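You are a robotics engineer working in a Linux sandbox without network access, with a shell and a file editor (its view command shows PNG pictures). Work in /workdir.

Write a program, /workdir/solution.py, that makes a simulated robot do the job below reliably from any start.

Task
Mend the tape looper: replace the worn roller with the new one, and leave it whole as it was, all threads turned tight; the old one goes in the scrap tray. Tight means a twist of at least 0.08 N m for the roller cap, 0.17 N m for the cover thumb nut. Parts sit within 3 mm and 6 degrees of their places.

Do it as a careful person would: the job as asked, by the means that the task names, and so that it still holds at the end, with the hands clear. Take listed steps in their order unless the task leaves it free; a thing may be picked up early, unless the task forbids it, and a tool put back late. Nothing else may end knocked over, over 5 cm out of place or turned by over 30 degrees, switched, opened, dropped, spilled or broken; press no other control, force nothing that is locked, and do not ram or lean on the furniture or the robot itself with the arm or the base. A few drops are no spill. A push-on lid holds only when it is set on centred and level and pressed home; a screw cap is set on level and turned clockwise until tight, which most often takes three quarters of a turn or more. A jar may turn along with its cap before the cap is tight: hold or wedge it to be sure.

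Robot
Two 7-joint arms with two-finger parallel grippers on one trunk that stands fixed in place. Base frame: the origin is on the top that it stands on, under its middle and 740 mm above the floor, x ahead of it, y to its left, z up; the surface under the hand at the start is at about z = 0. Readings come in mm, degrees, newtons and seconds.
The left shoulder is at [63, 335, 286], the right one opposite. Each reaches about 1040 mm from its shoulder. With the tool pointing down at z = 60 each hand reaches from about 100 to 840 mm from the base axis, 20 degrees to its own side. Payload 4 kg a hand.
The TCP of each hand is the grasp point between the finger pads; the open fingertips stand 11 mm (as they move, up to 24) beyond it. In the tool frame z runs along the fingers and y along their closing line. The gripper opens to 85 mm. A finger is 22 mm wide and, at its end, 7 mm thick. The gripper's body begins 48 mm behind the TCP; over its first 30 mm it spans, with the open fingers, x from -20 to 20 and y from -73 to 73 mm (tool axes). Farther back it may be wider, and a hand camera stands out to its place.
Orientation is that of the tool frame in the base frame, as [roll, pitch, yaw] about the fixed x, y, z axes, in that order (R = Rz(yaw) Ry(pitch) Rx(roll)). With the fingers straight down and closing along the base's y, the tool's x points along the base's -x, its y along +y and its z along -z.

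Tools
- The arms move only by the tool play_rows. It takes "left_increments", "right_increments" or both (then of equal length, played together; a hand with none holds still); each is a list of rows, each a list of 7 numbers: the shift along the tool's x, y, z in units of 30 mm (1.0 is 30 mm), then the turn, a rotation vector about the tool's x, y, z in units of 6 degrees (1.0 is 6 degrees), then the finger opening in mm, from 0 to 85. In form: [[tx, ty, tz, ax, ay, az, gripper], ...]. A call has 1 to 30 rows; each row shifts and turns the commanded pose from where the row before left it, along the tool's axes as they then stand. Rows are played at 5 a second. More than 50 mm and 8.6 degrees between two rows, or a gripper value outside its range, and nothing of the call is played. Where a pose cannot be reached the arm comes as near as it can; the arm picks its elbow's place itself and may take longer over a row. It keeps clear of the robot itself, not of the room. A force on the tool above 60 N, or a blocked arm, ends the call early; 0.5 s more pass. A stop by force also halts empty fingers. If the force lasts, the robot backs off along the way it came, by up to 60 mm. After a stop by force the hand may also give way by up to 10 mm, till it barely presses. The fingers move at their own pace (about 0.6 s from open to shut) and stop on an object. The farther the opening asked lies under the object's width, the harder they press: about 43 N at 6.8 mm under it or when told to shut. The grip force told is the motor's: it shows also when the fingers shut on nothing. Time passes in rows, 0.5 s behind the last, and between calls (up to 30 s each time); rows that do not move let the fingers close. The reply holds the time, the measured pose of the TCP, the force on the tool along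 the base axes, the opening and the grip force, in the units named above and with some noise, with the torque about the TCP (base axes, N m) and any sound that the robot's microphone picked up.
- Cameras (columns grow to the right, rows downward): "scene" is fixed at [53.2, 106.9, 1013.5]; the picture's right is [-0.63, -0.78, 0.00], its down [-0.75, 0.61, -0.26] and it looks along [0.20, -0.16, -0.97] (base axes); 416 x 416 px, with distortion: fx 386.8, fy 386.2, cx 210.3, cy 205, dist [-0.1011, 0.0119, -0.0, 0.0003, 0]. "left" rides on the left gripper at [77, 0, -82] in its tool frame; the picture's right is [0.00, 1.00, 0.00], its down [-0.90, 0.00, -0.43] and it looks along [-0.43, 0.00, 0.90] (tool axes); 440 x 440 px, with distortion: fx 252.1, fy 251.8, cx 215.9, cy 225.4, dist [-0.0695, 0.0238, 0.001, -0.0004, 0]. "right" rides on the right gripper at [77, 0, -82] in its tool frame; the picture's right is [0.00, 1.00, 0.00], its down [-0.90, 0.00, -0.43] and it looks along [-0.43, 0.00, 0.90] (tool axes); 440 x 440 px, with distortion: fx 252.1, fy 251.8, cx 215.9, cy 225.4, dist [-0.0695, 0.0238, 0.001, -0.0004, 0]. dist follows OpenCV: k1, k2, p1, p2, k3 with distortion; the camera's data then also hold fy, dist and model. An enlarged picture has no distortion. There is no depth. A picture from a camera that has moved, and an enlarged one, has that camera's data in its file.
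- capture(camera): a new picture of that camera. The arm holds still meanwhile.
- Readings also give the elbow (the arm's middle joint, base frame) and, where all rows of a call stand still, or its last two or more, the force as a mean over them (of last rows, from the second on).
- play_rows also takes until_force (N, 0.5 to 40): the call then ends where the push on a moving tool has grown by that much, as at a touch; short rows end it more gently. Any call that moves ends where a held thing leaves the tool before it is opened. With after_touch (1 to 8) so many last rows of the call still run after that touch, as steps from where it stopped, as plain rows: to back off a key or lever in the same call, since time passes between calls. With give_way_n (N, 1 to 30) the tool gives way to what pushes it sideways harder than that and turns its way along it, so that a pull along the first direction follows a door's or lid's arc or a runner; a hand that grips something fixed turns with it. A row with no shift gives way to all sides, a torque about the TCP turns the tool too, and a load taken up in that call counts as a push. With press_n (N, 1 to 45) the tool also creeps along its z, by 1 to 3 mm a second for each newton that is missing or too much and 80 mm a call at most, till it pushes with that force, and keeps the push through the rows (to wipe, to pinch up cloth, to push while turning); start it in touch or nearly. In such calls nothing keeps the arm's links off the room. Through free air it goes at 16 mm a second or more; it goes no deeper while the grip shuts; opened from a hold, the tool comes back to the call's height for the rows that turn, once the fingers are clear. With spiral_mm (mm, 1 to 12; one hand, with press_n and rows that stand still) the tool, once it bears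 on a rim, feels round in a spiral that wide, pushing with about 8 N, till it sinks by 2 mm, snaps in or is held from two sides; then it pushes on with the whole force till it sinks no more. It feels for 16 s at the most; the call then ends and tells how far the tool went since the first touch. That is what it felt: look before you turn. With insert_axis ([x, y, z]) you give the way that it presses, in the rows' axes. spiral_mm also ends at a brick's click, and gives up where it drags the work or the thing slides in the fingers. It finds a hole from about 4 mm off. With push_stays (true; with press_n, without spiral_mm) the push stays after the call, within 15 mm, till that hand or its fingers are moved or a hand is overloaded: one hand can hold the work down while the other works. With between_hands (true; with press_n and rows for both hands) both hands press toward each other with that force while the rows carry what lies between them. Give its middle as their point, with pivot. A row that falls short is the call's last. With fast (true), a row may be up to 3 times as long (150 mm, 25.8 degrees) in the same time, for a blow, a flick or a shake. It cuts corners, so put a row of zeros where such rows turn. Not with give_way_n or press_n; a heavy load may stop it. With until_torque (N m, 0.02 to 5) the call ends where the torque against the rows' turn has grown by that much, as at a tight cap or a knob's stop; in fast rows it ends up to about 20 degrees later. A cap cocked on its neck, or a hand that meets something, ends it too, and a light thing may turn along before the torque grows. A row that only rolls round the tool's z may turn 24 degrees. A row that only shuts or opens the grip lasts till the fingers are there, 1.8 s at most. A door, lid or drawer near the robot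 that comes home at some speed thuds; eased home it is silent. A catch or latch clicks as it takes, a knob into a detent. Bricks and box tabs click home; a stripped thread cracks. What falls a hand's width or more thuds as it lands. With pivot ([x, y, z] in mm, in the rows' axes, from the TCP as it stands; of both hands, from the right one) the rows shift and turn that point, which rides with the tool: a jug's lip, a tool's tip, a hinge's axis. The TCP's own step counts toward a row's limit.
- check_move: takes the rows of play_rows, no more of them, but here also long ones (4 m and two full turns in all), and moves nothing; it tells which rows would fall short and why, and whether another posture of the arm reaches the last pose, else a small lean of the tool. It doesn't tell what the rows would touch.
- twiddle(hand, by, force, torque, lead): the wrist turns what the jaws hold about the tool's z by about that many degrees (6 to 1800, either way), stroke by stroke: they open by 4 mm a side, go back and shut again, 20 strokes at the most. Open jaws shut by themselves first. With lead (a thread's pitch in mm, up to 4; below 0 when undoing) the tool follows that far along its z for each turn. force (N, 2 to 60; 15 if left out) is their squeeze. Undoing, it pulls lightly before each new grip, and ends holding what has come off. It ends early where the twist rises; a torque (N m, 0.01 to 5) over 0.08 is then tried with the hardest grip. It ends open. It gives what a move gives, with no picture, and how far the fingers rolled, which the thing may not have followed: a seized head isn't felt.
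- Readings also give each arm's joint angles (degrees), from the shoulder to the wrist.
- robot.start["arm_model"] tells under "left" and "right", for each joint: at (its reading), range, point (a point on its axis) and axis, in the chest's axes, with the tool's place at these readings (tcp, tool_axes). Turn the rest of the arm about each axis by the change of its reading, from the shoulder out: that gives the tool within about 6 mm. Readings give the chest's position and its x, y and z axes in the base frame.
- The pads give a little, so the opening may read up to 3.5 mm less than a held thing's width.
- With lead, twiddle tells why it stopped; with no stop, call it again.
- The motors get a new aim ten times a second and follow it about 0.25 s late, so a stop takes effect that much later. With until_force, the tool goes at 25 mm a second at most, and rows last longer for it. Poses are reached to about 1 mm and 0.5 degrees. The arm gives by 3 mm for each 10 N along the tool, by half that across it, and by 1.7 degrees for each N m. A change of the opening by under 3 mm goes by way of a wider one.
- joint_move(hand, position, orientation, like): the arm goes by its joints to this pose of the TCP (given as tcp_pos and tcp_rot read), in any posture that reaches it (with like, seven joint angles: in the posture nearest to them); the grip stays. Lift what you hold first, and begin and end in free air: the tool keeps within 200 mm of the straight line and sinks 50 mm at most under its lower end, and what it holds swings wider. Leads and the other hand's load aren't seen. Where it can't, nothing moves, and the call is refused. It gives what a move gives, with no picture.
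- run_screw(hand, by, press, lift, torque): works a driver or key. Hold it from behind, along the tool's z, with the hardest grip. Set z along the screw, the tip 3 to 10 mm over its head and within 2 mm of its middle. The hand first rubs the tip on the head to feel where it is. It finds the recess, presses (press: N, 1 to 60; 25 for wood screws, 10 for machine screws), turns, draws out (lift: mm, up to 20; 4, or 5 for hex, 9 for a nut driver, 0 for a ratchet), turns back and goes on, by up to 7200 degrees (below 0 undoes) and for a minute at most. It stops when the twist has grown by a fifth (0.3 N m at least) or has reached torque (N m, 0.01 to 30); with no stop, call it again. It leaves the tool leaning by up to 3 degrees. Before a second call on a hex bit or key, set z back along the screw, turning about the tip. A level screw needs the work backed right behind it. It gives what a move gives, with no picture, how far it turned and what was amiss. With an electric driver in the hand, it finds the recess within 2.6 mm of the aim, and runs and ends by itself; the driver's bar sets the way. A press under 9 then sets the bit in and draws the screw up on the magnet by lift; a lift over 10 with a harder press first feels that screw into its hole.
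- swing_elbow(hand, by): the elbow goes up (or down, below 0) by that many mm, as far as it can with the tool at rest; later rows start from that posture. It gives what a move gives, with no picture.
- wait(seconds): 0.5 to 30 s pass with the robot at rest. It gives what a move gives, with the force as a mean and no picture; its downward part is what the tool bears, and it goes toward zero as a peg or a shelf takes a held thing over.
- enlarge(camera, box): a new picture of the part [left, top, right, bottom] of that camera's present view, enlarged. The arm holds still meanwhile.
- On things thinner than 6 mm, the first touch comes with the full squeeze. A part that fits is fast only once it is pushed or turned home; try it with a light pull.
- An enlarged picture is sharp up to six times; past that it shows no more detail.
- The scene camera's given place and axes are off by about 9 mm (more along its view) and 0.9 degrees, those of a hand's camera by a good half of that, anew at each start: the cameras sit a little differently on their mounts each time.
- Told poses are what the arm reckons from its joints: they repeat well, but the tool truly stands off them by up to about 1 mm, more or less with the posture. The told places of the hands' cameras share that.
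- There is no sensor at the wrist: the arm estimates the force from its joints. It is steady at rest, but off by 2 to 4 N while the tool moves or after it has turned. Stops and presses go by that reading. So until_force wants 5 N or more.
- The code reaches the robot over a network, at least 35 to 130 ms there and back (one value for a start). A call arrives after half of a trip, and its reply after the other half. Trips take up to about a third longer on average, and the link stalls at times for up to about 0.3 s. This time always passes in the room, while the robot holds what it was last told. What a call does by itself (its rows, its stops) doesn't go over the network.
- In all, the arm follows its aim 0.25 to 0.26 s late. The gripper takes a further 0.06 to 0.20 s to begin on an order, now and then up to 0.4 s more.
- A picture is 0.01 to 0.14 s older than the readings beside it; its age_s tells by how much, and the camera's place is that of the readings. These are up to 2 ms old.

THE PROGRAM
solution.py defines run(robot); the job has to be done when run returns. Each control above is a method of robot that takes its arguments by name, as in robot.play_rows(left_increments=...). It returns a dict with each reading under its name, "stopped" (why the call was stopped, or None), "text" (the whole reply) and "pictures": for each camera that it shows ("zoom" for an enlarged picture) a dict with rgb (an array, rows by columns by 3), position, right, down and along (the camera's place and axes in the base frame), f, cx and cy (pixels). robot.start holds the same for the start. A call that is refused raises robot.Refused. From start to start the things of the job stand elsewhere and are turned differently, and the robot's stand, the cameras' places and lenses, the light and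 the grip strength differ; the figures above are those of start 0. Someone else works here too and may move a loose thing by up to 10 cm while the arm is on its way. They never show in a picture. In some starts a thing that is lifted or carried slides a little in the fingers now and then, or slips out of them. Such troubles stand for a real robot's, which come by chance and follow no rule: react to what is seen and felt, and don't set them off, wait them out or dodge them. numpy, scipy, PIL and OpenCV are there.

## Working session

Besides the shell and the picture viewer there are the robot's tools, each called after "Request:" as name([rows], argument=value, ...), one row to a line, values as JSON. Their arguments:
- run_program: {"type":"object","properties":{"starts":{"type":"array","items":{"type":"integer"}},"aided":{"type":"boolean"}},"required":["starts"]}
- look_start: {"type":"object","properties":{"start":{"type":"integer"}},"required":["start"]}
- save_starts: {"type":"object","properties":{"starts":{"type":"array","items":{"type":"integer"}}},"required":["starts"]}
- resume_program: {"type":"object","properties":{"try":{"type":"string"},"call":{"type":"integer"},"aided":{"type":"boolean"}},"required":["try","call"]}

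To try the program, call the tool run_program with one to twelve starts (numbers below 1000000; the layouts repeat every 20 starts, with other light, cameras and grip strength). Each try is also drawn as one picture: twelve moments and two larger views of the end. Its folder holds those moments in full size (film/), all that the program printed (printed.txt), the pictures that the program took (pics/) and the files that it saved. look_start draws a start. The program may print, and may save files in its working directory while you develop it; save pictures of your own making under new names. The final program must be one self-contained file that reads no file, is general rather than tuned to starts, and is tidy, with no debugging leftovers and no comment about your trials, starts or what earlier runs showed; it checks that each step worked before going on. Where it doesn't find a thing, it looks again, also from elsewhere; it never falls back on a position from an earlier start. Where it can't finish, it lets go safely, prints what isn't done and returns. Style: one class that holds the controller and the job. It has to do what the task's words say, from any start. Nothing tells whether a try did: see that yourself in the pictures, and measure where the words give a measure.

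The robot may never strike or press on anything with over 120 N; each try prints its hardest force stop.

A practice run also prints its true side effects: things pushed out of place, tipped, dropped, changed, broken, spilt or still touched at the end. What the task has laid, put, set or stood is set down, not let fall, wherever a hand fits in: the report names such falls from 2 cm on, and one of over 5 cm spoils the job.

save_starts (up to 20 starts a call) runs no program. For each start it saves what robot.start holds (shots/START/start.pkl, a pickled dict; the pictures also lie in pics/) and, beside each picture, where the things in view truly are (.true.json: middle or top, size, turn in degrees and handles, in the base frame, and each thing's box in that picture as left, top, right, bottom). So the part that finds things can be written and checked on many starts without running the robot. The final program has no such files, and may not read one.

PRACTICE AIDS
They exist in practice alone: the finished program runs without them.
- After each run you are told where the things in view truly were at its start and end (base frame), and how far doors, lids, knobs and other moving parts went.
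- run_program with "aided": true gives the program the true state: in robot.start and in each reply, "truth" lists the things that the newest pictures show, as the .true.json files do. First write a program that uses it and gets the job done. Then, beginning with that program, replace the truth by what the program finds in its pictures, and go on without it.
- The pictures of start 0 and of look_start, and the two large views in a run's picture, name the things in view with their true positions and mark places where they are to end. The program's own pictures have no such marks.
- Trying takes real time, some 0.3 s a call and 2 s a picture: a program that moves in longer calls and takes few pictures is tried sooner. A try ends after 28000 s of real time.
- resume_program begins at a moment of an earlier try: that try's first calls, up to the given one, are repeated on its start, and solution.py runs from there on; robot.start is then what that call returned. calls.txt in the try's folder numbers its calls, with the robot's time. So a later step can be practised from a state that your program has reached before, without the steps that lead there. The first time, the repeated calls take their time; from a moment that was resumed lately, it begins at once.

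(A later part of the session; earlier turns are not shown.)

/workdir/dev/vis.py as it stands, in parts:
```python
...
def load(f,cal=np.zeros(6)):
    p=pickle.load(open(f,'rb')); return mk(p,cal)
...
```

```bash
cd /workdir && sed -n 780,1100p dev/main.py
```

```text
        else:
            self.descend(hand)
            self.grip(part)
            self.take_hold(part)
        for _ in range(3):
            if not self.move(self.raised(self.aim, hand[2] + 27 - self.aim[2]), 4.0, until_force=10):
                return
        self.release(part)
        raise RuntimeError(f"the {part.name} does not come up")

    def stroke(self, part, way, squeeze, first=False):
        """Grip a threaded part afresh and turn it one stroke on (way 1) or off (way -1)."""
        hand = self.pose(part.pose, part.pose[2] + part.hold, self.easy_yaw(part.pose) + way * STROKE / 2)
        if first:
            self.descend(hand)
        else:
            self.release(part, 7.0)
            self.aim[2] = self.hand()[2]
            self.move(hand)
        self.grip(part, squeeze)
        turn = STROKE if way < 0 else min(STROKE, 360 * part.turns - 100 - part.wound)
        sink = way * PITCH * (turn if way > 0 else min(turn, part.wound)) / 360
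        self.move(hand - [0, 0, sink, 0, 0, way * turn])
        part.wound = max(0.0, part.wound + way * turn)
        part.pose = self.raised(part.pose, -sink)

    def unscrew(self, part):
        """Turn a part off its thread, until a light pull lifts it."""
        seen = part.pose
        self.move_looper(self.looper + (seen - self.seat(part)) * [1, 1, 0, 0, 0, 0])
        part.pose = seen
        strokes = int((part.wound + 60) // STROKE) + 1
        for count in range(strokes + 10):
            self.stroke(part, -1, 4.5 if 0 < count < strokes else 8.0, first=count == 0)
            if count + 1 < strokes:
                continue
            self.grip(part)
            self.take_hold(part)
            low = self.aim
            if not self.move(self.raised(low, 6), 1.5, until_force=7):
                return
            self.held = None
            self.move(low)
            part.pose = self.raised(part.pose, 0.5 * PITCH * STROKE / 360)
        raise RuntimeError(f"the {part.name} does not come off its thread")

    def placing_poses(self, part, xy, floor, leans=(0,)):
        """Hand poses that stand the held part on a floor at xy, upright or leaning as given."""
        along = self.mat[5] + 90 if part is self.cover else None
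        hands = []
        for yaw, lean in product(self.yaws(xy, along), leans):
            if part is self.cover and abs(yaw - self.aim[5]) > 90:
                continue
            hand = self.pose((0, 0), 0, yaw, lean - (self.slant(part) if abs(self.slant(part)) > 3 else 0))
            height = floor + part.half + part.width / 2 * abs(np.sin(np.radians(lean)))
            hand[:3] = np.r_[xy[:2], height] - self.to_base(hand, part.in_hand[:3, 3])
            hands.append(hand)
        return hands

    def set_down(self, part, hand):
        """Lower the held part until it stands, and let go."""
        self.travel(self.raised(hand, 16))
        self.lower(hand[2], 2.0)
        if self.aim[2] > hand[2] + 9:
            self.bare_mat &= np.linalg.norm(TABLE - hand[:2], axis=2) > 20
            raise RuntimeError(f"something is in the way of the {part.name}")
        pose = self.held_pose(part)
        self.release(part, 9.0)
        part.pose = self.pose(pose, self.ground(pose, part) + part.half, pose[5])
        self.move(self.raised(self.aim, 42), 15.0, pause=1)

    def park(self, part):
        """Stand the held part on a free piece of the mat."""
        self.travel(self.route(self.aim)[0])
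        free = self.bare_mat.copy()
        for pose, size, top in self.blocks(part):
            free &= ~(np.abs(self.to_plan(pose, TABLE)) < np.add(size, 22 if top > 50 else 6)).all(-1)
        seen_free = free & self.blue(self.look("scene"))
        needs = [(45, 110), (38, 102)] if part is self.cover else [(42, 42), (30, 30)]
        distance = np.linalg.norm(TABLE - self.aim[:2], axis=2)
        strain = np.maximum(np.abs(np.linalg.norm(TABLE - SHOULDER[:2], axis=2) - 480) - 170, 0)
        for need, area in product(needs, (seen_free, free)):
            fits = ndimage.minimum_filter(area, [2 * int(half / CELL) + 1 for half in need])
            for _ in range(8):
                if not fits.any():
                    break
                xy = TABLE[fits][(distance + 4 * strain)[fits].argmin()]
                hand = self.best_stance(self.placing_poses(part, xy, MAT_Z), part, part.width + 10, 10.0)
                if hand is not None:
                    return self.set_down(part, hand)
                fits &= np.linalg.norm(TABLE - xy, axis=2) > 30
        raise RuntimeError(f"there is no room to put the {part.name} down")

    def fetch_square(self, part):
        """Get a part square in the hand, standing it on the mat for a new grip where needed."""
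        for _ in range(4):
            self.fetch(part)
            self.sight_held(part)
            if self.sits_well(part):
                return
            self.park(part)
        raise RuntimeError(f"the {part.name} does not sit square in the fingers")

    def slide_on(self, part, top):
        """Lower the held part over the post(s) at the pose top, down to its seat or its thread."""
        entry = self.raised(top, part.half)
        depth = entry[2] - part.seat - PITCH * part.turns
        for attempt in range(3):
            self.move(self.hand_for(part, self.raised(entry, 14)), 20.0, pause=1)
            self.sight_held(part)
            if not self.sits_well(part):
                raise RuntimeError(f"the {part.name} has shifted in the fingers")
            hand = self.hand_for(part, entry)
            self.settle(self.raised(hand, 2.5))
            touched = self.lower(hand[2] - depth, 1.2, 5.5)
            if attempt and part is not self.cover and self.hand()[2] > hand[2] - depth + 1.8:
                self.play(self.rows([self.aim] * 5), press_n=6, spiral_mm=3)
                self.aim = self.hand()
            if touched and abs(self.hand()[2] - (hand[2] - depth)) < 1.8:
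                part.pose = self.raised(entry, -depth)
                return
            self.move(self.raised(self.aim, hand[2] + 5 - self.aim[2]), 4.0)
        raise RuntimeError(f"the {part.name} does not slide on")

    def hand_for(self, part, pose):
        """The hand pose that holds the part upright at a pose; only the cover's yaw matters."""
        yaw = self.aim[5]
        if part is self.cover:
            yaw += self.wrap(pose[5] - self.pose_of(part.in_hand)[5] - yaw, 180.0)
        slant = self.slant(part)
        hand = self.pose((0, 0), 0, yaw, -slant if abs(slant) > (0.6 if part is self.cover else 1.5) else 0)
        foot = part.in_hand @ [0, 0, -part.half, 1]
        hand[:3] = pose[:3] - [0, 0, part.half] - self.to_base(hand, foot[:3])
        return hand

    def screw_on(self, part):
        """Start the held part on its thread, run it down with a light grip and tighten it."""
        start = self.frame(self.raised(self.aim, -1.0))
        axis = self.pose(self.to_base(self.aim, part.in_hand[:3, 3]), 0.0)
        from_axis = np.linalg.inv(self.frame(axis)) @ start
        poses = [self.pose_of(self.frame(axis - [0, 0, PITCH * turn / 360, 0, 0, turn]) @ from_axis, self.aim[5] - turn)
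                 for turn in np.linspace(0, STROKE, 29)]
        self.grip(part, 5.0)
        rows, self.aim = self.rows([self.aim, *poses]), poses[-1]
        self.held, part.wound = None, STROKE
        self.play(rows)
        part.pose = self.raised(part.pose, -PITCH * STROKE / 360)
        self.release(part, 10.0)
        self.settle(self.pose(part.pose, part.pose[2] + part.hold, self.easy_yaw(part.pose)))
        while part.wound < 360 * part.turns - 130:
            self.stroke(part, 1, 4.0)
        self.tighten(part)

    def tighten(self, part):
        """Turn a part until its torque has been felt twice, each time with a fresh grip."""
        felt = 0
        for _ in range(6):
            self.release(part, 8.0)
            self.settle(self.pose(part.pose, part.seat + part.hold, self.easy_yaw(part.pose) + 60))
            self.state = self.robot.twiddle(hand="right", by=540, force=15, torque=part.torque, lead=PITCH)
            self.aim, self.opening = self.hand(), self.state["right_opening"]
            felt += "torque asked for" in (self.state["stopped"] or "")
            if felt == 2:
                part.wound = 360.0 * part.turns
                return
        raise RuntimeError(f"the {part.name} does not get tight")

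    def check_seated(self, part):
        """Rise from a fitted part and see that it is level and down on its seat."""
        self.move(self.raised(self.aim, 70 if part is self.cover else 42), 12.0, pause=1)
        seat = self.seat(part)
        for turn in (0, 60, -60):
            if turn:
                self.travel(self.pose(seat, self.aim[2], self.easy_yaw(seat) + turn))
            view = self.look() if part is self.cover else self.look(at=seat, radius=part.width / 2 + 14)
            part.pose, score = self.find(view, part.shape, self.variants(seat, (0, 3, 6)), 4, 0.5, [2, 2, 3, 2, 2, 1])
            off = part.pose - seat
            if score > 0.4 and abs(off[2]) < 1.8 and np.hypot(*off[:2]) < 2.5 and self.tilt(off) < 4:
                return
        raise RuntimeError(f"the {part.name} is not down on its seat")

    # ------------------------------------------------------------------ the job

    def clear_view(self):
        """Take both arms out of the scene camera's view of the mat."""
        for side, rest, posture in (("left", LEFT_REST, {}), ("right", RIGHT_REST, {"like": WORK_POSTURE})):
            low = self.hand(side)
            rising = np.linspace(low, self.raised(low, rest[2] - low[2]), 7)
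            self.robot.play_rows(**{f"{side}_increments": self.rows(rising)})
            angles = Rotation.from_matrix((self.frame(rest) @ TOOL_AXES)[:3, :3]).as_euler("xyz", degrees=True)
            self.state = self.robot.joint_move(hand=side, position=rest[:3].tolist(), orientation=angles.tolist(),
                                               **posture)
        self.aim = RIGHT_REST.copy()

    def survey(self):
        """Find the mat, the looper, the tray and the new roller, and calibrate the cameras."""
        self.travel(RIGHT_REST)
        view = self.look("scene")
        self.find_mat(view)
        self.find_looper(view, WHOLE)
        as_seen = self.frame(self.looper)
        self.looper[2] = 0.0
        self.calibrate()
        told = self.camera_frame(view.picture)
        truly = self.frame(self.looper) @ np.linalg.inv(as_seen) @ told @ self.frame(self.corrections["scene"])
        self.corrections["scene"] = self.pose_of(np.linalg.inv(told) @ truly)
        view = self.view(view.picture, self.corrections["scene"])
        self.find_mat(view)
        self.find_tray(view)
        for part in (*self.nuts, self.cover, self.cap, self.worn):
            part.pose = self.seat(part)

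    def take_off(self, part):
        self.fetch(part)
        self.park(part)

    def in_tray(self, part):
        return self.tray is not None and np.abs(self.to_plan(self.tray, part.pose)).max() < 36 and part.pose[2] < 33

    def scrap(self, part):
        """Stand a part in the scrap tray."""
        self.fetch(part)
        for attempt in range(4):
            if attempt % 2 or self.tray is None:
                self.travel(self.pose(self.to_base(self.mat, [40, -300, 0]), TRAVEL_Z, -120))
                self.find_tray(self.look("scene"))
            if self.tray is not None:
                self.travel(self.raised(self.overview(self.tray), 200 - OVERVIEW_Z))
                if self.find_tray(self.look()):
                    break
        else:
            raise RuntimeError("the scrap tray was not found")
        hands = self.placing_poses(part, self.tray, TRAY_FLOOR_Z, (0, -7, 7, -14, 14, -22, 22, -32, 32))
        hand = self.best_stance(hands, part, part.width + 9)
        if hand is None:
            raise RuntimeError("the hand cannot get into the scrap tray")
        self.set_down(part, hand)
        part.pose, score = self.examine(part, part.pose, 12)
        if score < FAIR_MATCH or not self.in_tray(part):
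            raise RuntimeError(f"the {part.name} is not seen in the tray")

    def keep_scrapped(self, part):
        """See that a scrapped part is still in the tray, and put it back if it is not."""
        self.travel(RIGHT_REST)
        if not self.held and self.find_tray(self.look("scene")):
            pose, score = self.examine(part, self.pose(self.tray, TRAY_FLOOR_Z + part.half), 28, "scene")
            if score > FAIR_MATCH:
                part.pose = pose
                return
        self.scrap(part)

    def fit(self, part):
        """Put a round part on its post, and screw it tight if it has a thread."""
        self.fetch_square(part)
        turn = STROKE / 2 if part.turns else 0.0
        top = self.sight_post(part.post, part.post_shape, turn)
        self.travel(self.pose(top, self.aim[2], self.easy_yaw(top) + turn))
        self.slide_on(part, top)
        if part.turns:
            self.screw_on(part)
        self.release(part)
        self.check_seated(part)

    def fit_cover(self, part):
        if self.held:
            self.park(part)
        self.place_looper(*(self.sight_post(nut.post, STUD) for nut in self.nuts))
        self.fetch_square(part)
        top = self.pose(self.looper, STUD_TOP_Z, self.looper[5])
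        self.travel(self.hand_for(part, self.raised(top, 28)))
        self.slide_on(part, top)
        self.release(part, 20.0)
        self.check_seated(part)

    def back_off(self):
        """After a setback, free the empty fingers and rise clear of the work."""
        if not self.held and self.state["right_opening"] > 5:
            self.fingers(min(85.0, self.state["right_opening"] + 6))
        self.aim = self.hand()
        self.move(self.route(self.aim)[0], 10.0)

    def carry_out(self, step, *parts):
        """Do a step, trying anew after setbacks; tell whether it was done."""
        for attempt in range(6):
            try:
                if attempt:
                    self.back_off()
                step(*parts)
                return True
            except (RuntimeError, self.robot.Refused) as setback:
                print(f"Setback: {setback}.")
        return False

    def withdraw(self):
        """Put down whatever is held and take the hand clear."""
        self.back_off()
        if self.held:
            self.park(self.held)
        self.travel(RIGHT_REST)

    def run(self):
        steps = [("move the arms aside", self.clear_view), ("find the looper", self.survey),
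                 ("find the new roller", self.approach, self.new)]
        steps += [(f"take off the {part.name}", self.take_off, part) for part in (*self.nuts, self.cover, self.cap)]
        steps += [("put the worn roller in the scrap tray", self.scrap, self.worn),
                  ("fit the new roller", self.fit, self.new), ("screw the roller cap tight", self.fit, self.cap),
                  ("put the cover back", self.fit_cover, self.cover)]
        steps += [(f"screw the {nut.name} tight", self.fit, nut) for nut in self.nuts]
        steps += [("see that the worn roller is still in the tray", self.keep_scrapped, self.worn)]
        while steps and self.carry_out(*steps[0][1:]):
            steps.pop(0)
        if not self.carry_out(self.withdraw):
            steps.append(("take the hand clear",))
        print(f"Not done: {'; '.join(step[0] for step in steps)}." if steps else "The tape looper is mended.")


def run(robot):
    LooperRepair(robot).run()
```

```bash
cd /workdir && cat dev/wrap.py && cat dev/ed.py && cat dev/lg.sh && cat dev/t.py && cat dev/exp2.py && ls runs
```

```text
# ---------------- development wrapper ----------------
import builtins, time, pickle, sys, traceback
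np.set_printoptions(suppress=True, precision=2, linewidth=200)
def log(*a):
    with open('log.txt','a') as f: builtins.print(*a,file=f)
def print(*a):
    log('PRINT',*a); builtins.print(str(a[0])[:90])
    if 'nothing moved' in str(a[0]): raise SystemExit
NAMES={id(v):k for k,v in list(globals().items()) if isinstance(v,list)}
class Spy:
    def __init__(s,r): s.r=r; s.start=r.start; s.Refused=r.Refused; s.n=0; s.t0=time.time(); s.truth=None
    def __getattr__(s,name):
        def f(**k):
            o=getattr(s.r,name)(**k); s.n+=1
            who='/'.join(fr.name for fr in traceback.extract_stack()[:-1] if fr.name in vars(LooperRepair) and fr.name not in('run','carry_out','play'))
            if name in('capture','enlarge'):
                s.truth=o.get('truth')
                for p in o['pictures'].values(): p['n']=s.n
            elif name=='check_move':
                if 'fall short' in o['text']: log(s.n,'CHECK',who,o['text'][:200])
            else:
                kk=' '.join(f'{a}={b}' for a,b in k.items() if 'increments' not in a and a!='hand')
                extra=[l[:150] for l in o['text'].split('\n') if not l.startswith(('left_','right_','chest','time','stopped','left joints','right joints'))]
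                if name=='twiddle' or 'tighten/release' in who: extra.append([(t['name'][-3:],t['yaw']) for t in o.get('truth') or [] if t['name'][-3:] in('nut','cap')])
                old=s.job.state; s.job.state=o; h=s.job.hand(); s.job.state=old
                log(s.n,'CALL',who,kk,'t',o['time'],'w%.0f'%(time.time()-s.t0),h.round(1),'F',o['right_force'],'Tz',o['right_wrist_torque'][2],'g',o['right_opening'],o['right_grip_force'],'J',[round(a) for a in o['right_joint angles']],(o['stopped'] or '').replace('the force on the tool changed by as much as was asked','FORCE').split('; the commanded')[0][:200],*extra)
            return o
        return f
class Dev(LooperRepair):
    def find(s,view,shape,guesses,span,step,slack):
        t=time.process_time(); pose,score=super().find(view,shape,guesses,span,step,slack)
        who=sys._getframe(1).f_code.co_name; n=view.picture.get('n'); s.k=getattr(s,'k',0)+1
        tr=[t for t in (s.robot.truth or []) if 'centre' in t and np.hypot(*(np.array(t['centre'][:2])-pose[:2]))<12]
        log(n,'FIND',s.k,who,NAMES.get(id(shape)),len(guesses),'guess',guesses[0][:3].round(1),'->',pose,'score %.2f'%score,'cpu %.1f'%(time.process_time()-t),[(t['name'][-6:],t['centre'],t['tilt']) for t in tr] or '')
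        pickle.dump(dict(picture=view.picture,eye=view.eye,axes=view.axes,who=who,shape=NAMES.get(id(shape)),args=(guesses,span,step,slack),pose=pose,score=score,hand=s.hand(),truth=s.robot.truth),open(f'f{s.k:03d}.pkl','wb'))
        return pose,score
    def sight_held(s,part):
        b=s.pose_of(part.in_hand); super().sight_held(part); log(s.robot.n,'HELD',part.name,b,'->',s.pose_of(part.in_hand))
    def examine(s,part,guess,span,camera='right'):
        r=super().examine(part,guess,span,camera); log(s.robot.n,'EXAM',part.name,camera,r[0],'%.2f'%r[1]); return r
    def spots(s,view,part):
        r=super().spots(view,part); log(s.robot.n,'SPOTS',*[p[:3].round() for p in r]); return r
    def tighten(s,part):
        super().tighten(part)
    def find_tray(s,view):
        ok=super().find_tray(view); log(s.robot.n,'TRAY',ok,s.tray); return ok
    def carry_out(s,step,*parts):
        log(s.robot.n,'STEP',step.__name__,*[p.name for p in parts],'t',s.state['time'],'looper',s.looper)
        st={k:getattr(s,k) for k in('aim','opening','corrections','mount','looper','tray','mat','mat_size','bare_mat','lenses')}
        st['parts']=[(p.pose,p.wound) for p in s.parts]; pickle.dump(st,open(f'state{s.robot.n}.pkl','wb'))
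        if step.__name__==STOP_AT: raise SystemExit
        ok=super().carry_out(step,*parts)
        if step.__name__=='survey': log('CAL',s.corrections,'mat',s.mat,s.mat_size)
        return ok
STOP_AT=None
def run(robot):
    spy=Spy(robot); job=spy.job=Dev(spy)
    try: job.run()
    except SystemExit: pass
    except Exception: log(traceback.format_exc()); raise
import re
P='/workdir/dev/main.py'
class Ed:
    def __init__(s,p=P): s.p=p; s.t=open(p).read()
    def rep(s,a,b):
        assert s.t.count(a)==1,(s.t.count(a),a); s.t=s.t.replace(a,b)
    def method(s,name,text):
        m=re.search(r'(    @staticmethod\n)?    def %s\(.*?\n\n(?=    def |    @|    # --|\ndef )'%name,s.t,re.S); assert m,name
        s.t=s.t[:m.start()]+(text.strip('\n')+'\n\n' if text else '')+s.t[m.end():]
    def save(s): compile(s.t,s.p,'exec'); open(s.p,'w').write(s.t)
#!/bin/bash
# lg.sh run from to
awk -v a=$2 -v b=$3 '{n=($1+0>0)?$1+0:n} n>=a && n<=b' /workdir/runs/$1/log.txt | sed -E 's/guess \[[^]]*\] //; s/ +/ /g; s/\[ /[/g; s/ w[0-9]+//; s/ cpu [0-9.]+//; s/, /,/g; s/CALL //' | if [ -z "$J" ]; then sed -E 's/ J \[[^]]*\]//'; else cat; fi | cut -c1-${W:-230}
import sys,pickle,json,time,glob; sys.path.insert(0,'/workdir/dev')
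from main import *
import main
np.set_printoptions(suppress=True, precision=2, linewidth=200)
def job(s=1):
    return LooperRepair(SimpleNamespace(start=pickle.load(open(f'/workdir/shots/{s}/start.pkl','rb'))))
def overlay(j,v,shape,pose,label='',k=2,crop=None):
    im=cv2.resize(v.picture['rgb'],None,fx=k,fy=k,interpolation=cv2.INTER_CUBIC).copy()
    _,px,_=j.draw(v,shape,pose)
    for u in px: cv2.circle(im,tuple(int(x) for x in np.round(((u+.5)*k-.5)*16)),24,(0,255,0),-1,cv2.LINE_AA,4)
    if crop:
        c=(px.max(0)+px.min(0))/2*k; h=min(int(max(np.ptp(px,axis=0))*k*crop/2),len(im)//2); c=np.clip(c,h,len(im)-h).astype(int); im=cv2.resize(im[c[1]-h:c[1]+h,c[0]-h:c[0]+h],im.shape[:2],interpolation=cv2.INTER_CUBIC)
    cv2.putText(im,label,(5,18*k),0,0.55*k,(255,0,255),k)
    return im
def mont(ims,cols,size,out='/tmp/m.png'):
    ims=[cv2.resize(i,(size,size),interpolation=cv2.INTER_AREA) for i in ims]
    while len(ims)%cols: ims.append(0*ims[0])
    cv2.imwrite(out,np.vstack([np.hstack(ims[i:i+cols]) for i in range(0,len(ims),cols)])[...,::-1])
def rec(run,k):
    d=pickle.load(open(f'/workdir/runs/{run}/f{k:03d}.pkl','rb')); d['view']=SimpleNamespace(picture=d['picture'],eye=d['eye'],axes=d['axes'],fields={}); d['tag']=f'{run[1:3]}_{run[9:]}#{k}'; return d
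def recs(pat,**want):
    for f in sorted(glob.glob(f'/workdir/runs/{pat}/f*.pkl')):
        d=rec(f.split('/')[-2],int(f[-7:-4]))
        if all(d[k]==v for k,v in want.items()): yield d
def show(ds,cols=4,size=400,crop=1.5):
    j=job(); mont([overlay(j,d['view'],getattr(main,d['shape']),d['pose'],d['tag']+' %.2f'%d['score'],crop=crop) for d in ds],cols,size)

full_run=run
def run(robot):
    if abs(robot.start['left_tcp_pos'][0]-465)>1: return full_run(robot)
    spy=Spy(robot); s=spy.job=Dev(spy)
    s.clear_view(); s.survey(); s.approach(s.new)
    def out(*a):
        with open('exp.txt','a') as f: builtins.print(*a,file=f)
    def yaw(part):
        tr=s.state.get('truth') or []
        return [t['yaw'] for t in tr if t['name'][-3:]==part.name[-3:] and s.apart(t['centre'],part.pose)<10]
    def test(part):
        hand=s.approach(part); s.fingers(35); s.descend(hand); s.look(); out(part.name,yaw(part))
        for sq in (2,2.5,3,3.5,4,4.5):
            s.release(part,8); s.settle(hand); s.grip(part,sq); s.move(s.aim+[0,0,0,0,0,-19]); s.move(s.aim+[0,0,0,0,0,-19]); out('squeeze',sq,s.state['right_grip_force'],yaw(part))
        for k in range(2):
            s.release(part,8); s.settle(hand); s.grip(part); s.move(s.aim+[0,0,0,0,0,110]); out('loosened',yaw(part))
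            for i in range(2):
                s.release(part,8); s.settle(hand)
                s.state=spy.twiddle(hand='right',by=540,force=15,torque=part.torque if k else (0.08 if part is s.cap else 0.17),lead=1.0); s.aim,s.opening=s.hand(),s.state['right_opening']; out('twiddle',k,yaw(part))
        for sq in (4,4.5,5,5.5,6,6.5,7,None):
            s.release(part,8); s.settle(hand); s.grip(part,sq); s.move(s.aim+[0,0,0,0,0,-19]); s.move(s.aim+[0,0,0,0,0,-19]); out('squeeze',sq,s.state['right_grip_force'],yaw(part))
        for tq in (.2,.3,.4,.5,.6):
            s.release(part,8); s.settle(hand); s.grip(part); h=s.hand()
            st=s.play(s.rows(np.linspace(s.aim,s.aim-[0,0,0,0,0,20],21)),until_torque=tq); s.aim=s.hand(); out('until',tq,bool(st),'%.1f'%(s.aim-h)[5],yaw(part))
        s.release(part); s.travel(s.raised(hand,60))
    for p in (*s.nuts,s.cover): s.carry_out(s.take_off,p)
    test(s.cap)
    s.carry_out(s.fit_cover,s.cover)
    part=s.nuts[0]; s.tighten=lambda p:None; s.carry_out(s.fit,part)
    test(part)
002_start1
003_start1
004_start1
004_start3
004_start8
005_start1
006_start1
007_start1
008_start0
008_start1
008_start3
008_start8
009_start0
009_start1
009_start3
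009_start8
010_start1
011_start1
011_start10
011_start11
011_start12
011_start15
011_start16
011_start17
011_start18
011_start2
011_start7
011_start8
011_start9
```

```bash
cd /workdir && grep -h "left the tool\|thud" runs/0{08,09,11}_start*/log.txt | sed -E 's/ +/ /g; s/\[ /[/g; s/ w[0-9]+//; s/ J \[[^]]*\]//' | cut -c1-260; for r in runs/0{08,09,11}_start*; do echo $r $(grep -c "left the fingers" $r/log.txt) $(grep -c "shifted" $r/log.txt) $(grep -c STEP $r/log.txt); done; grep -n "STEP\|PRINT" runs/011_start16/log.txt | cut -c1-150
```

```text
79 CALL take_off/fetch/move until_force=10 t 164.9 [271.1 -155.6 160.2 0.2 0. 5.6] F [-1.4, -1.2, 1.4] Tz 0.0 g 0.0 34.6 stopped in row 4 (right hand): the held thing left the tool
450 CALL fit/sight_post/travel/move t 792.6 [270.1 118.6 168.7 -0.1 0.1 -84.6] F [0.6, -1.1, 1.1] Tz -0.08 g 0.0 32.2 heard: thud
451 CALL back_off/move t 793.6 [269.9 119.1 168.3 -0.2 0.1 -84.5] F [0.6, -0.6, 1.9] Tz 0.03 g 0.0 35.5 stopped in row 1 (right hand): the held thing left the tool
PRINT Setback: the arm was stopped (stopped in row 1 (right hand): the held thing left the tool; the commanded pose is now the measured one).
344 CALL take_off/park/set_down/travel/move t 540.0 [425.4 -330. 169.1 0.6 0.1 -89.6] F [-1.6, 0.6, -0.1] Tz -0.05 g 0.0 33.5 stopped in row 8 (right hand): the held thing left the tool
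runs/008_start0 0 0 3
runs/008_start1 0 0 3
runs/008_start3 0 0 3
runs/008_start8 0 0 3
runs/009_start0 0 0 14
runs/009_start1 0 0 14
runs/009_start3 0 0 14
runs/009_start8 1 0 10
runs/011_start1 0 0 5
runs/011_start10 0 0 15
runs/011_start11 0 0 15
runs/011_start12 0 0 6
runs/011_start15 0 0 6
runs/011_start16 1 0 14
runs/011_start17 0 0 10
runs/011_start18 0 0 11
runs/011_start2 0 0 6
runs/011_start7 0 0 10
runs/011_start8 1 0 7
runs/011_start9 0 0 6
1:0 STEP clear_view t 0.0 looper None
6:4 STEP survey t 11.7 looper None
26:21 STEP approach new roller t 36.0 looper [270.23 -77.11   0.     0.     0.    -0.05]
54:35 STEP take_off right thumb nut t 50.4 looper [270.23 -77.11   0.     0.     0.    -0.05]
115:97 STEP take_off left thumb nut t 180.4 looper [270.05 -76.63   0.     0.     0.    -0.05]
176:159 STEP take_off cover t 306.9 looper [269.78 -77.15   0.     0.     0.    -0.05]
196:180 STEP take_off roller cap t 331.0 looper [269.78 -77.15   0.     0.     0.    -0.05]
235:220 STEP scrap worn roller t 404.1 looper [269.78 -77.     0.     0.     0.    -0.05]
260:244 STEP fit new roller t 431.8 looper [269.78 -77.     0.     0.     0.    -0.05]
293:272 STEP fit roller cap t 466.8 looper [269.91 -77.44   0.     0.     0.    -0.05]
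352:324 STEP fit_cover cover t 577.6 looper [270.41 -77.52   0.     0.     0.    -0.05]
388:359 STEP fit right thumb nut t 615.3 looper [270.27 -78.14   0.    -0.     0.     0.11]
468:434 STEP fit left thumb nut t 775.2 looper [270.94 -78.35   0.    -0.     0.     0.11]
487:PRINT Setback: the left thumb nut left the fingers.
489:PRINT Setback: the arm was stopped (stopped in row 1 (right hand): the held thing left the tool; the commanded pose is now the measured one).
568:PRINT Setback: the left thumb nut does not slide on.
598:PRINT Setback: the left thumb nut does not slide on.
630:PRINT Setback: the left thumb nut does not slide on.
653:PRINT Setback: the fingers did not close on the left thumb nut.
654:562 STEP withdraw t 923.2 looper [270.41 -78.06   0.    -0.     0.     0.11]
658:PRINT Not done: screw the left thumb nut tight; see that the worn roller is still in the tray.
```

```bash
cd /workdir && ls runs/011_start16 | grep -v "^f[0-9]" ; ls runs/011_start16/film; python3 -c "
import pickle
s=pickle.load(open('shots/0/start.pkl','rb'))
import pprint; pprint.pprint(s['arm_model']['right'],width=200)
"; nproc; df -h /workdir | tail -1
```

```text
calls.txt
film
film.png
log.txt
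pics
printed.txt
solution.py
state0.pkl
state159.pkl
state180.pkl
state21.pkl
state220.pkl
state244.pkl
state272.pkl
state324.pkl
state35.pkl
state359.pkl
state4.pkl
state434.pkl
state562.pkl
state97.pkl
00_0s.png
01_36s.png
02_75s.png
03_118s.png
04_170s.png
05_244s.png
06_297s.png
07_395s.png
08_559s.png
09_689s.png
10_813s.png
11_930s.png
{'at': [8.17, 6.83, -29.37, 86.74, 3.31, 87.39, 142.37],
 'axis': [[0.0, 0.0, 1.0], [-0.1421, 0.9898, 0.0], [-0.1178, -0.0169, -0.9929], [-0.6059, 0.7934, 0.0583], [-0.7922, -0.6084, 0.047], [-0.6091, 0.7931, 0.0007], [0.0016, 0.0004, 1.0]],
 'point': [[60.0, -330.0, -128.3], [60.8, -335.3, 0.0], [86.4, -338.1, 208.9], [107.4, -329.5, 418.2], [268.6, -197.6, 408.8], [352.4, -133.0, 403.8], [352.1, -132.9, 236.3]],
 'range': [[-175.0, 175.0], [-126.0, 126.0], [-175.0, 175.0], [2.0, 145.0], [-175.0, 175.0], [-117.0, 117.0], [-175.0, 175.0]],
 'slides': [False, False, False, False, False, False, False],
 'tcp': [351.8, -133.0, 94.3],
 'tool_axes': [[-1.0, 0.0018, 0.0016], [0.0018, 1.0, -0.0004], [-0.0016, -0.0004, -1.0]]}
2
/dev/vda        252G  3.1G   79G   4% /
```

```bash
cd /workdir && W=210 dev/lg.sh 011_start16 448 490; echo ...; W=210 dev/lg.sh 011_start16 540 566
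```

```text
448 fit/fetch_square/fetch/move until_force=10 t 791.1 [269.9 118.8 64. -0.2 0.1 -84.6] F [-0.8,-0.4,0.8] Tz -0.11 g 24.4 43.4 
449 FIND 64 sight_held NUT 1 -> [270.01 119. 44.8 -0.1 0.15 -0.1 ] score 0.78 [('mb nut',[270.0,119.0,45.0],0)]
449 FIND 65 sight_held NUT 35 -> [270.01 119.13 44.95 -0.02 0.16 -0.1 ] score 0.80 [('mb nut',[270.0,119.0,45.0],0)]
449 HELD left thumb nut [0.12 0. -19.5 0.09 0.21 84.5 ] -> [-0.26 0.16 -19.2 -0.06 0.12 84.5 ]
450 fit/sight_post/travel/move t 792.6 [270.1 118.6 168.7 -0.1 0.1 -84.6] F [0.6,-1.1,1.1] Tz -0.08 g 0.0 32.2 heard: thud
PRINT Setback: the left thumb nut left the fingers.
451 back_off/move t 793.6 [269.9 119.1 168.3 -0.2 0.1 -84.5] F [0.6,-0.6,1.9] Tz 0.03 g 0.0 35.5 stopped in row 1 (right hand): the held thing left the tool
PRINT Setback: the arm was stopped (stopped in row 1 (right hand): the held thing left the tool; the commanded pose is now the measured one).
452 back_off/move t 794.3 [269.9 119.1 168.3 -0.2 0.1 -84.5] F [1.0,-0.4,2.1] Tz 0.01 g 0.0 35.5 
453 fit/fetch_square/fetch/approach/fingers t 795.5 [269.9 119.1 168.3 -0.2 0.1 -84.5] F [0.9,-0.5,1.8] Tz 0.02 g 41.2 0.0 
455 fit/fetch_square/fetch/approach/travel/move t 796.8 [269.9 119.1 168.3 -0.2 0.1 -84.5] F [0.7,-0.8,1.6] Tz 0.0 g 41.2 0.0 
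456 fit/fetch_square/fetch/approach/travel/move t 798.1 [270.3 118.6 78.6 -0.1 0.1 -84.5] F [0.2,0.4,0.9] Tz -0.09 g 41.2 0.2 
457 FIND 66 examine NUT 1 -> [269.29 107.08 17.18 0.04 0.02 0. ] score 0.12 
457 FIND 67 examine NUT 87 -> [267.87 121.14 21.95 0.44 -90.05 180. ] score 0.22 
457 FIND 68 examine NUT_UNDER 15 -> [261.72 117.71 23.54 25.05 84.61 345. ] score 0.23 
457 EXAM left thumb nut right [269.29 106.97 17. 0.04 0.02 0. ] 0.12
458 fit/fetch_square/fetch/approach/leads/travel/move t 800.0 [270.5 118.5 169. 0.1 0. -84.6] F [-1.3,-1.6,0.2] Tz -0.08 g 41.2 0.1 
459 fit/fetch_square/fetch/approach/leads/travel/move t 801.5 [270.2 118.6 300.7 -0. 0. -84.6] F [0.9,0.5,0.3] Tz 0.06 g 41.2 0.0 
460 SPOTS [234. 117. 17.] [273. -201. 17.] [144. -96. 8.] [267. -288. 17.] [132. -378. 8.] [411. -138. 17.] [195. -51. 17.]
461 FIND 69 examine NUT 1 -> [234.71 117.11 14.99 0.15 -0.06 0. ] score 0.77 [('mb nut',[234.0,118.0,17.0],180)]
461 EXAM left thumb nut right [234.89 117.53 17. 0.15 -0.06 0. ] 0.77
462 FIND 70 examine NUT 1 -> [272.62 -206.33 16.78 0.04 0.03 0. ] score 0.15 
462 FIND 71 examine NUT 87 -> [268.32 -191.93 22.6 -0.02 -88.64 180. ] score 0.75 
462 FIND 72 examine NUT_UNDER 15 -> [263.31 -192.92 21.51 -0.01 91.39 0. ] score 0.62 
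462 EXAM left thumb nut right [268.32 -191.93 22.6 -0.02 -88.64 180. ] 0.34
463 FIND 73 examine NUT 1 -> [135.27 -110.87 8.17 -0.05 -0.01 0. ] score 0.13 
463 FIND 74 examine NUT 87 -> [145.87 -95.68 13.31 32.94 83.7 345. ] score 0.76 
463 FIND 75 examine NUT_UNDER 15 -> [144.64 -95.37 14.26 42.87 81.87 330. ] score 0.31 
463 EXAM left thumb nut right [145.87 -95.68 13.31 32.94 83.7 345. ] 0.46
464 FIND 76 examine NUT 1 -> [267.4 -276. 17.01 -0.04 -0.01 -0. ] score 0.22 
464 FIND 77 examine NUT 82 -> [280.2 -279.28 22.23 -6.19 91.75 0. ] score 0.49 
464 FIND 78 examine NUT_UNDER 20 -> [251.82 -272.2 22.1 2.18 -88.81 180. ] score 0.38 
464 EXAM left thumb nut right [280.2 -279.28 22.23 -6.19 91.75 0. ] 0.27
465 FIND 79 examine NUT 1 -> [131.37 -376.09 8.1 0.02 -0.02 -0. ] score 0.12 
465 FIND 80 examine NUT 81 -> [120.32 -361.34 11.32 -21.96 -84.72 165. ] score 0.33 
465 FIND 81 examine NUT_UNDER 21 -> [134.82 -369.19 13.03 21.47 88.19 345. ] score 0.35 
465 EXAM left thumb nut right [131.34 -376.25 8. 0.02 -0.02 -0. ] 0.15
466 FIND 82 examine NUT 1 -> [398.15 -129.26 17.1 0.01 -0. -0. ] score 0.22 
466 FIND 83 examine NUT 87 -> [400.59 -123.83 21.77 -36.63 82.4 30. ] score 0.75 
466 FIND 84 examine NUT_UNDER 15 -> [406.5 -124.82 21.41 36.42 -82.17 210. ] score 0.52 
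466 EXAM left thumb nut right [400.59 -123.83 21.77 -36.63 82.4 30. ] 0.41
467 FIND 85 examine NUT 1 -> [199.22 -62.17 17.08 0. 0.03 -0. ] score 0.15 
467 FIND 86 examine NUT 87 -> [183.25 -63.57 21.85 25.91 86.14 345. ] score 0.74 
467 FIND 87 examine NUT_UNDER 15 -> [183.22 -61.65 24.26 -27.89 -85.69 165. ] score 0.67 
467 EXAM left thumb nut right [183.22 -61.65 24.26 -27.89 -85.69 165. ] 0.42
469 fit/fetch_square/fetch/approach/travel/move t 808.2 [234.2 117. 168.5 0. -0.2 -80.9] F [-1.1,-1.8,1.5] Tz -0.02 g 41.2 0.2 
470 fit/fetch_square/fetch/approach/travel/move t 809.6 [234.6 117.2 78.8 0.1 -0.1 -81. ] F [0.3,-1.2,1.6] Tz 0.04 g 41.2 0.0 
471 FIND 88 examine NUT 1 -> [234.64 117.6 12.35 0.19 0.02 0. ] score 0.70 [('mb nut',[234.0,118.0,17.0],180)]
471 EXAM left thumb nut right [234.64 117.6 12.35 0.19 0.02 0. ] 0.69
472 fit/fetch_square/fetch/fingers t 810.7 [234.7 117.1 78.9 0.1 -0.1 -81. ] F [-0.5,-2.0,1.0] Tz 0.01 g 35.2 0.0 
473 fit/fetch_square/fetch/descend/settle/move t 811.9 [234.8 117.7 54. 0. -0.1 -81. ] F [-0.3,0.0,1.7] Tz 0.06 g 35.2 0.0 
474 fit/fetch_square/fetch/descend/move until_force=9 t 813.4 [234.8 117.1 32.3 0. -0.1 -80.9] F [1.0,-0.9,-0.3] Tz -0.05 g 35.2 0.1 
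475 fit/fetch_square/fetch/descend/settle/move t 814.4 [234.9 117.1 32.7 0.1 -0.1 -81. ] F [1.1,-0.7,-0.4] Tz -0.11 g 35.2 0.0 
476 fit/fetch_square/fetch/descend/settle/move t 815.3 [235.1 117.3 32.1 0. -0.1 -81. ] F [2.4,-0.6,0.7] Tz -0.12 g 35.2 0.1 
477 fit/fetch_square/fetch/grip/fingers t 816.5 [234.7 117.7 32.9 0.1 0. -81. ] F [1.2,-0.6,3.5] Tz -0.23 g 24.8 44.0 
478 fit/fetch_square/fetch/move until_force=10 t 818.4 [234.6 118. 58.5 0.1 -0.1 -81. ] F [-1.1,-0.4,-2.1] Tz -0.15 g 24.8 43.6 
479 FIND 89 sight_held NUT 1 -> [234.82 118.15 37.67 0.18 -0.16 -0. ] score 0.59 [('mb nut',[235.0,118.0,43.0],180)]
479 FIND 90 sight_held NUT 35 -> [234.82 118.03 37.51 0.08 -0.18 0. ] score 0.61 [('mb nut',[235.0,118.0,43.0],180)]
479 HELD left thumb nut [0.12 0. -20.55 0.01 0.09 81. ] -> [-0.08 0.2 -20.84 0.08 0.05 81. ]
480 fit/sight_post/travel/move t 819.9 [234.5 117.2 168.9 0.1 -0.1 -81. ] F [0.0,-0.5,2.0] Tz -0.06 g 24.0 43.2 
481 fit/sight_post/travel/move t 823.2 [270.4 0.1 190.9 -0.1 0.1 23.1] F [-5.7,-1.8,0.6] Tz -0.39 g 24.0 43.7 
482 FIND 91 sight_post STUD 1 -> [270.13 -0.64 113. -0. -0. -0. ] score 0.64 [('mb nut',[271.0,0.0,175.0],180)]
483 fit/travel/move t 824.3 [270.5 -0.8 191.1 0. 0. 23. ] F [-5.5,-1.3,1.0] Tz -0.41 g 24.0 43.8 
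484 fit/slide_on/move t 825.5 [270. -0.6 154.8 0. 0. 23. ] F [-2.7,-2.7,-0.1] Tz -0.51 g 24.0 43.4 
485 FIND 92 sight_held NUT 1 -> [270.06 -1.39 133.97 -0.03 0.13 104. ] score 0.57 [('mb nut',[270.0,-1.0,139.0],180)]
485 FIND 93 sight_held NUT 35 -> [270.06 -1.39 133.97 -0.05 0.14 104. ] score 0.57 [('mb nut',[270.0,-1.0,139.0],180)]
485 HELD left thumb nut [-0.08 0.2 -20.84 0.08 0.05 81. ] -> [-0.26 -0.75 -20.83 0.02 0.13 81. ]
486 fit/slide_on/settle/move t 826.7 [269.4 0. 143.5 -0. 0.1 23. ] F [-3.4,-0.2,0.9] Tz -0.43 g 24.0 43.8 
487 fit/slide_on/settle/move t 827.6 [270.8 0.5 144.3 0. 0. 23. ] F [-4.6,0.1,0.8] Tz -0.49 g 24.0 43.8 
488 fit/slide_on/settle/move t 828.6 [270.2 0.4 144.1 0. 0. 23. ] F [-4.6,-0.8,0.7] Tz -0.46 g 24.0 44.0 
489 fit/slide_on/lower/move until_force=5.5 t 831.6 [269.9 0.1 131.6 0. 0. 23. ] F [-0.1,0.2,-0.5] Tz 0.11 g 24.0 43.7 
490 fit/slide_on/move t 832.9 [270.6 0.6 147.3 0. 0. 23. ] F [-0.6,-0.7,-1.0] Tz -0.1 g 24.0 43.7 
...
540 fit/slide_on/settle/move t 890.3 [269.6 0.8 144.3 -0.1 0.1 23.5] F [0.6,-1.9,-0.3] Tz -0.14 g 24.0 43.8 
541 fit/slide_on/settle/move t 891.3 [271.2 1.6 145.3 0. 0. 23.5] F [-0.9,-1.8,0.4] Tz -0.23 g 24.0 43.6 
542 fit/slide_on/settle/move t 892.2 [269.5 0.3 143.6 -0.1 -0. 23.5] F [0.8,-1.0,-1.0] Tz -0.16 g 24.0 44.0 
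543 fit/slide_on/lower/move until_force=5.5 t 895.2 [269.7 0.2 130.6 0. 0. 23.5] F [-0.3,-0.5,0.7] Tz 0.08 g 24.0 43.7 
544 fit/slide_on/move t 896.5 [269.1 -0.1 146.2 0. 0. 23.5] F [0.3,-0.4,0.0] Tz -0.04 g 24.0 43.9 
PRINT Setback: the left thumb nut does not slide on.
545 back_off/move t 897.7 [270.1 -0.1 168. -0.1 -0. 23.5] F [0.0,-0.6,-1.4] Tz -0.2 g 24.0 43.2 
546 FIND 116 sight_held NUT 1 -> [270.19 -0.79 147.07 -0. 0.19 104.5 ] score 0.59 [('mb nut',[270.0,0.0,152.0],180)]
546 FIND 117 sight_held NUT 35 -> [270.23 -0.77 147.01 0.05 0.16 104.5 ] score 0.58 [('mb nut',[270.0,0.0,152.0],180)]
546 HELD left thumb nut [-0.35 -0.53 -20.89 0.11 0.24 81. ] -> [-0.19 -0.64 -20.93 0.17 0.18 81. ]
547 fit/sight_post/travel/move t 899.0 [271.4 0.2 191.9 -0.1 -0. 23. ] F [-0.9,1.4,-0.4] Tz -0.18 g 24.0 43.7 
548 FIND 118 sight_post STUD 1 -> [270.26 0.24 113. -0. -0. 0. ] score 0.63 [('mb nut',[271.0,0.0,176.0],180)]
549 fit/travel/move t 900.1 [271.3 0.1 191.7 -0.1 -0. 23. ] F [-0.3,1.2,-0.4] Tz -0.19 g 24.0 44.1 
550 fit/slide_on/move t 901.2 [270.5 1.2 156.1 -0. 0.1 23. ] F [-2.0,-0.5,1.9] Tz 0.12 g 24.0 44.0 
551 FIND 119 sight_held NUT 1 -> [270.59 0.19 135.32 -0.05 0.21 104. ] score 0.58 [('mb nut',[270.0,1.0,140.0],180)]
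551 FIND 120 sight_held NUT 35 -> [270.55 0.18 135.36 -0.1 0.23 104. ] score 0.60 [('mb nut',[270.0,1.0,140.0],180)]
551 HELD left thumb nut [-0.19 -0.64 -20.93 0.17 0.18 81. ] -> [-0.28 -0.96 -20.78 0.03 0.11 81. ]
552 fit/slide_on/settle/move t 902.5 [270.7 1. 144.4 0. 0. 23. ] F [-0.9,1.9,-0.5] Tz 0.14 g 24.0 43.6 
553 fit/slide_on/lower/move until_force=5.5 t 904.9 [270.7 1.3 136.4 -0.1 0.1 23. ] F [-0.5,-3.0,2.2] Tz 0.11 g 24.0 43.7 stopped in row 9 (right hand): FORCE
554 fit/screw_on/grip/fingers t 906.1 [270.6 1.3 136.4 -0. 0.1 23. ] F [0.0,-3.1,2.5] Tz 0.12 g 24.0 23.3 
555 fit/screw_on t 912.5 [270.4 0.1 135.6 0.3 0.1 -207. ] F [3.0,0.1,-1.7] Tz 0.78 g 24.0 23.3 
556 fit/screw_on/release/fingers t 913.9 [271.3 0. 135.5 0.3 0.1 -207. ] F [5.4,-0.7,-1.2] Tz 0.79 g 35.6 0.1 
557 fit/screw_on/settle/move t 916.2 [272.1 1.3 136.4 0.2 -0. -91.8] F [5.3,0.3,-1.7] Tz 0.49 g 35.6 0.0 
558 fit/screw_on/settle/move t 917.2 [270. -0.3 135.1 -0. -0.1 -91.8] F [4.2,-2.3,-1.1] Tz 0.45 g 35.6 0.0 
559 fit/screw_on/stroke/release/fingers t 918.4 [270. -0.3 135.1 -0. -0.1 -91.8] F [3.8,-2.0,-1.2] Tz 0.47 g 32.5 0.1 
560 fit/screw_on/stroke/move t 921.1 [270.1 0. 134.4 0. -0.1 23.3] F [1.4,-1.9,2.6] Tz -0.05 g 32.5 0.1 
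561 fit/screw_on/stroke/grip/fingers t 922.2 [270.1 0.1 136.8 0.1 -0.2 23.2] F [1.0,-1.9,4.0] Tz -0.16 g 21.6 0.1 
562 fit/screw_on/stroke/grip/release/fingers t 923.2 [270.2 0. 134.5 0.1 -0.2 23.2] F [1.4,-1.7,1.0] Tz -0.08 g 35.6 0.1 
PRINT Setback: the fingers did not close on the left thumb nut.
562 STEP withdraw t 923.2 looper [270.41 -78.06 0. -0. 0. 0.11]
563 withdraw/back_off/fingers t 924.1 [270.2 0. 134.5 0.1 -0.2 23.2] F [1.3,-1.5,0.8] Tz -0.08 g 41.6 0.1 
564 withdraw/back_off/move t 925.5 [269.4 0. 168.5 0.2 -0.1 23.2] F [0.8,-3.5,0.3] Tz -0.31 g 41.6 0.1 
565 withdraw/travel/move t 930.5 [299.4 -520.7 401.6 0.3 0.1 -150.2] F [4.4,-1.8,-2.9] Tz 0.66 g 41.6 0.0 
PRINT Not done: screw the left thumb nut tight; see that the worn roller is still in the tray.
```

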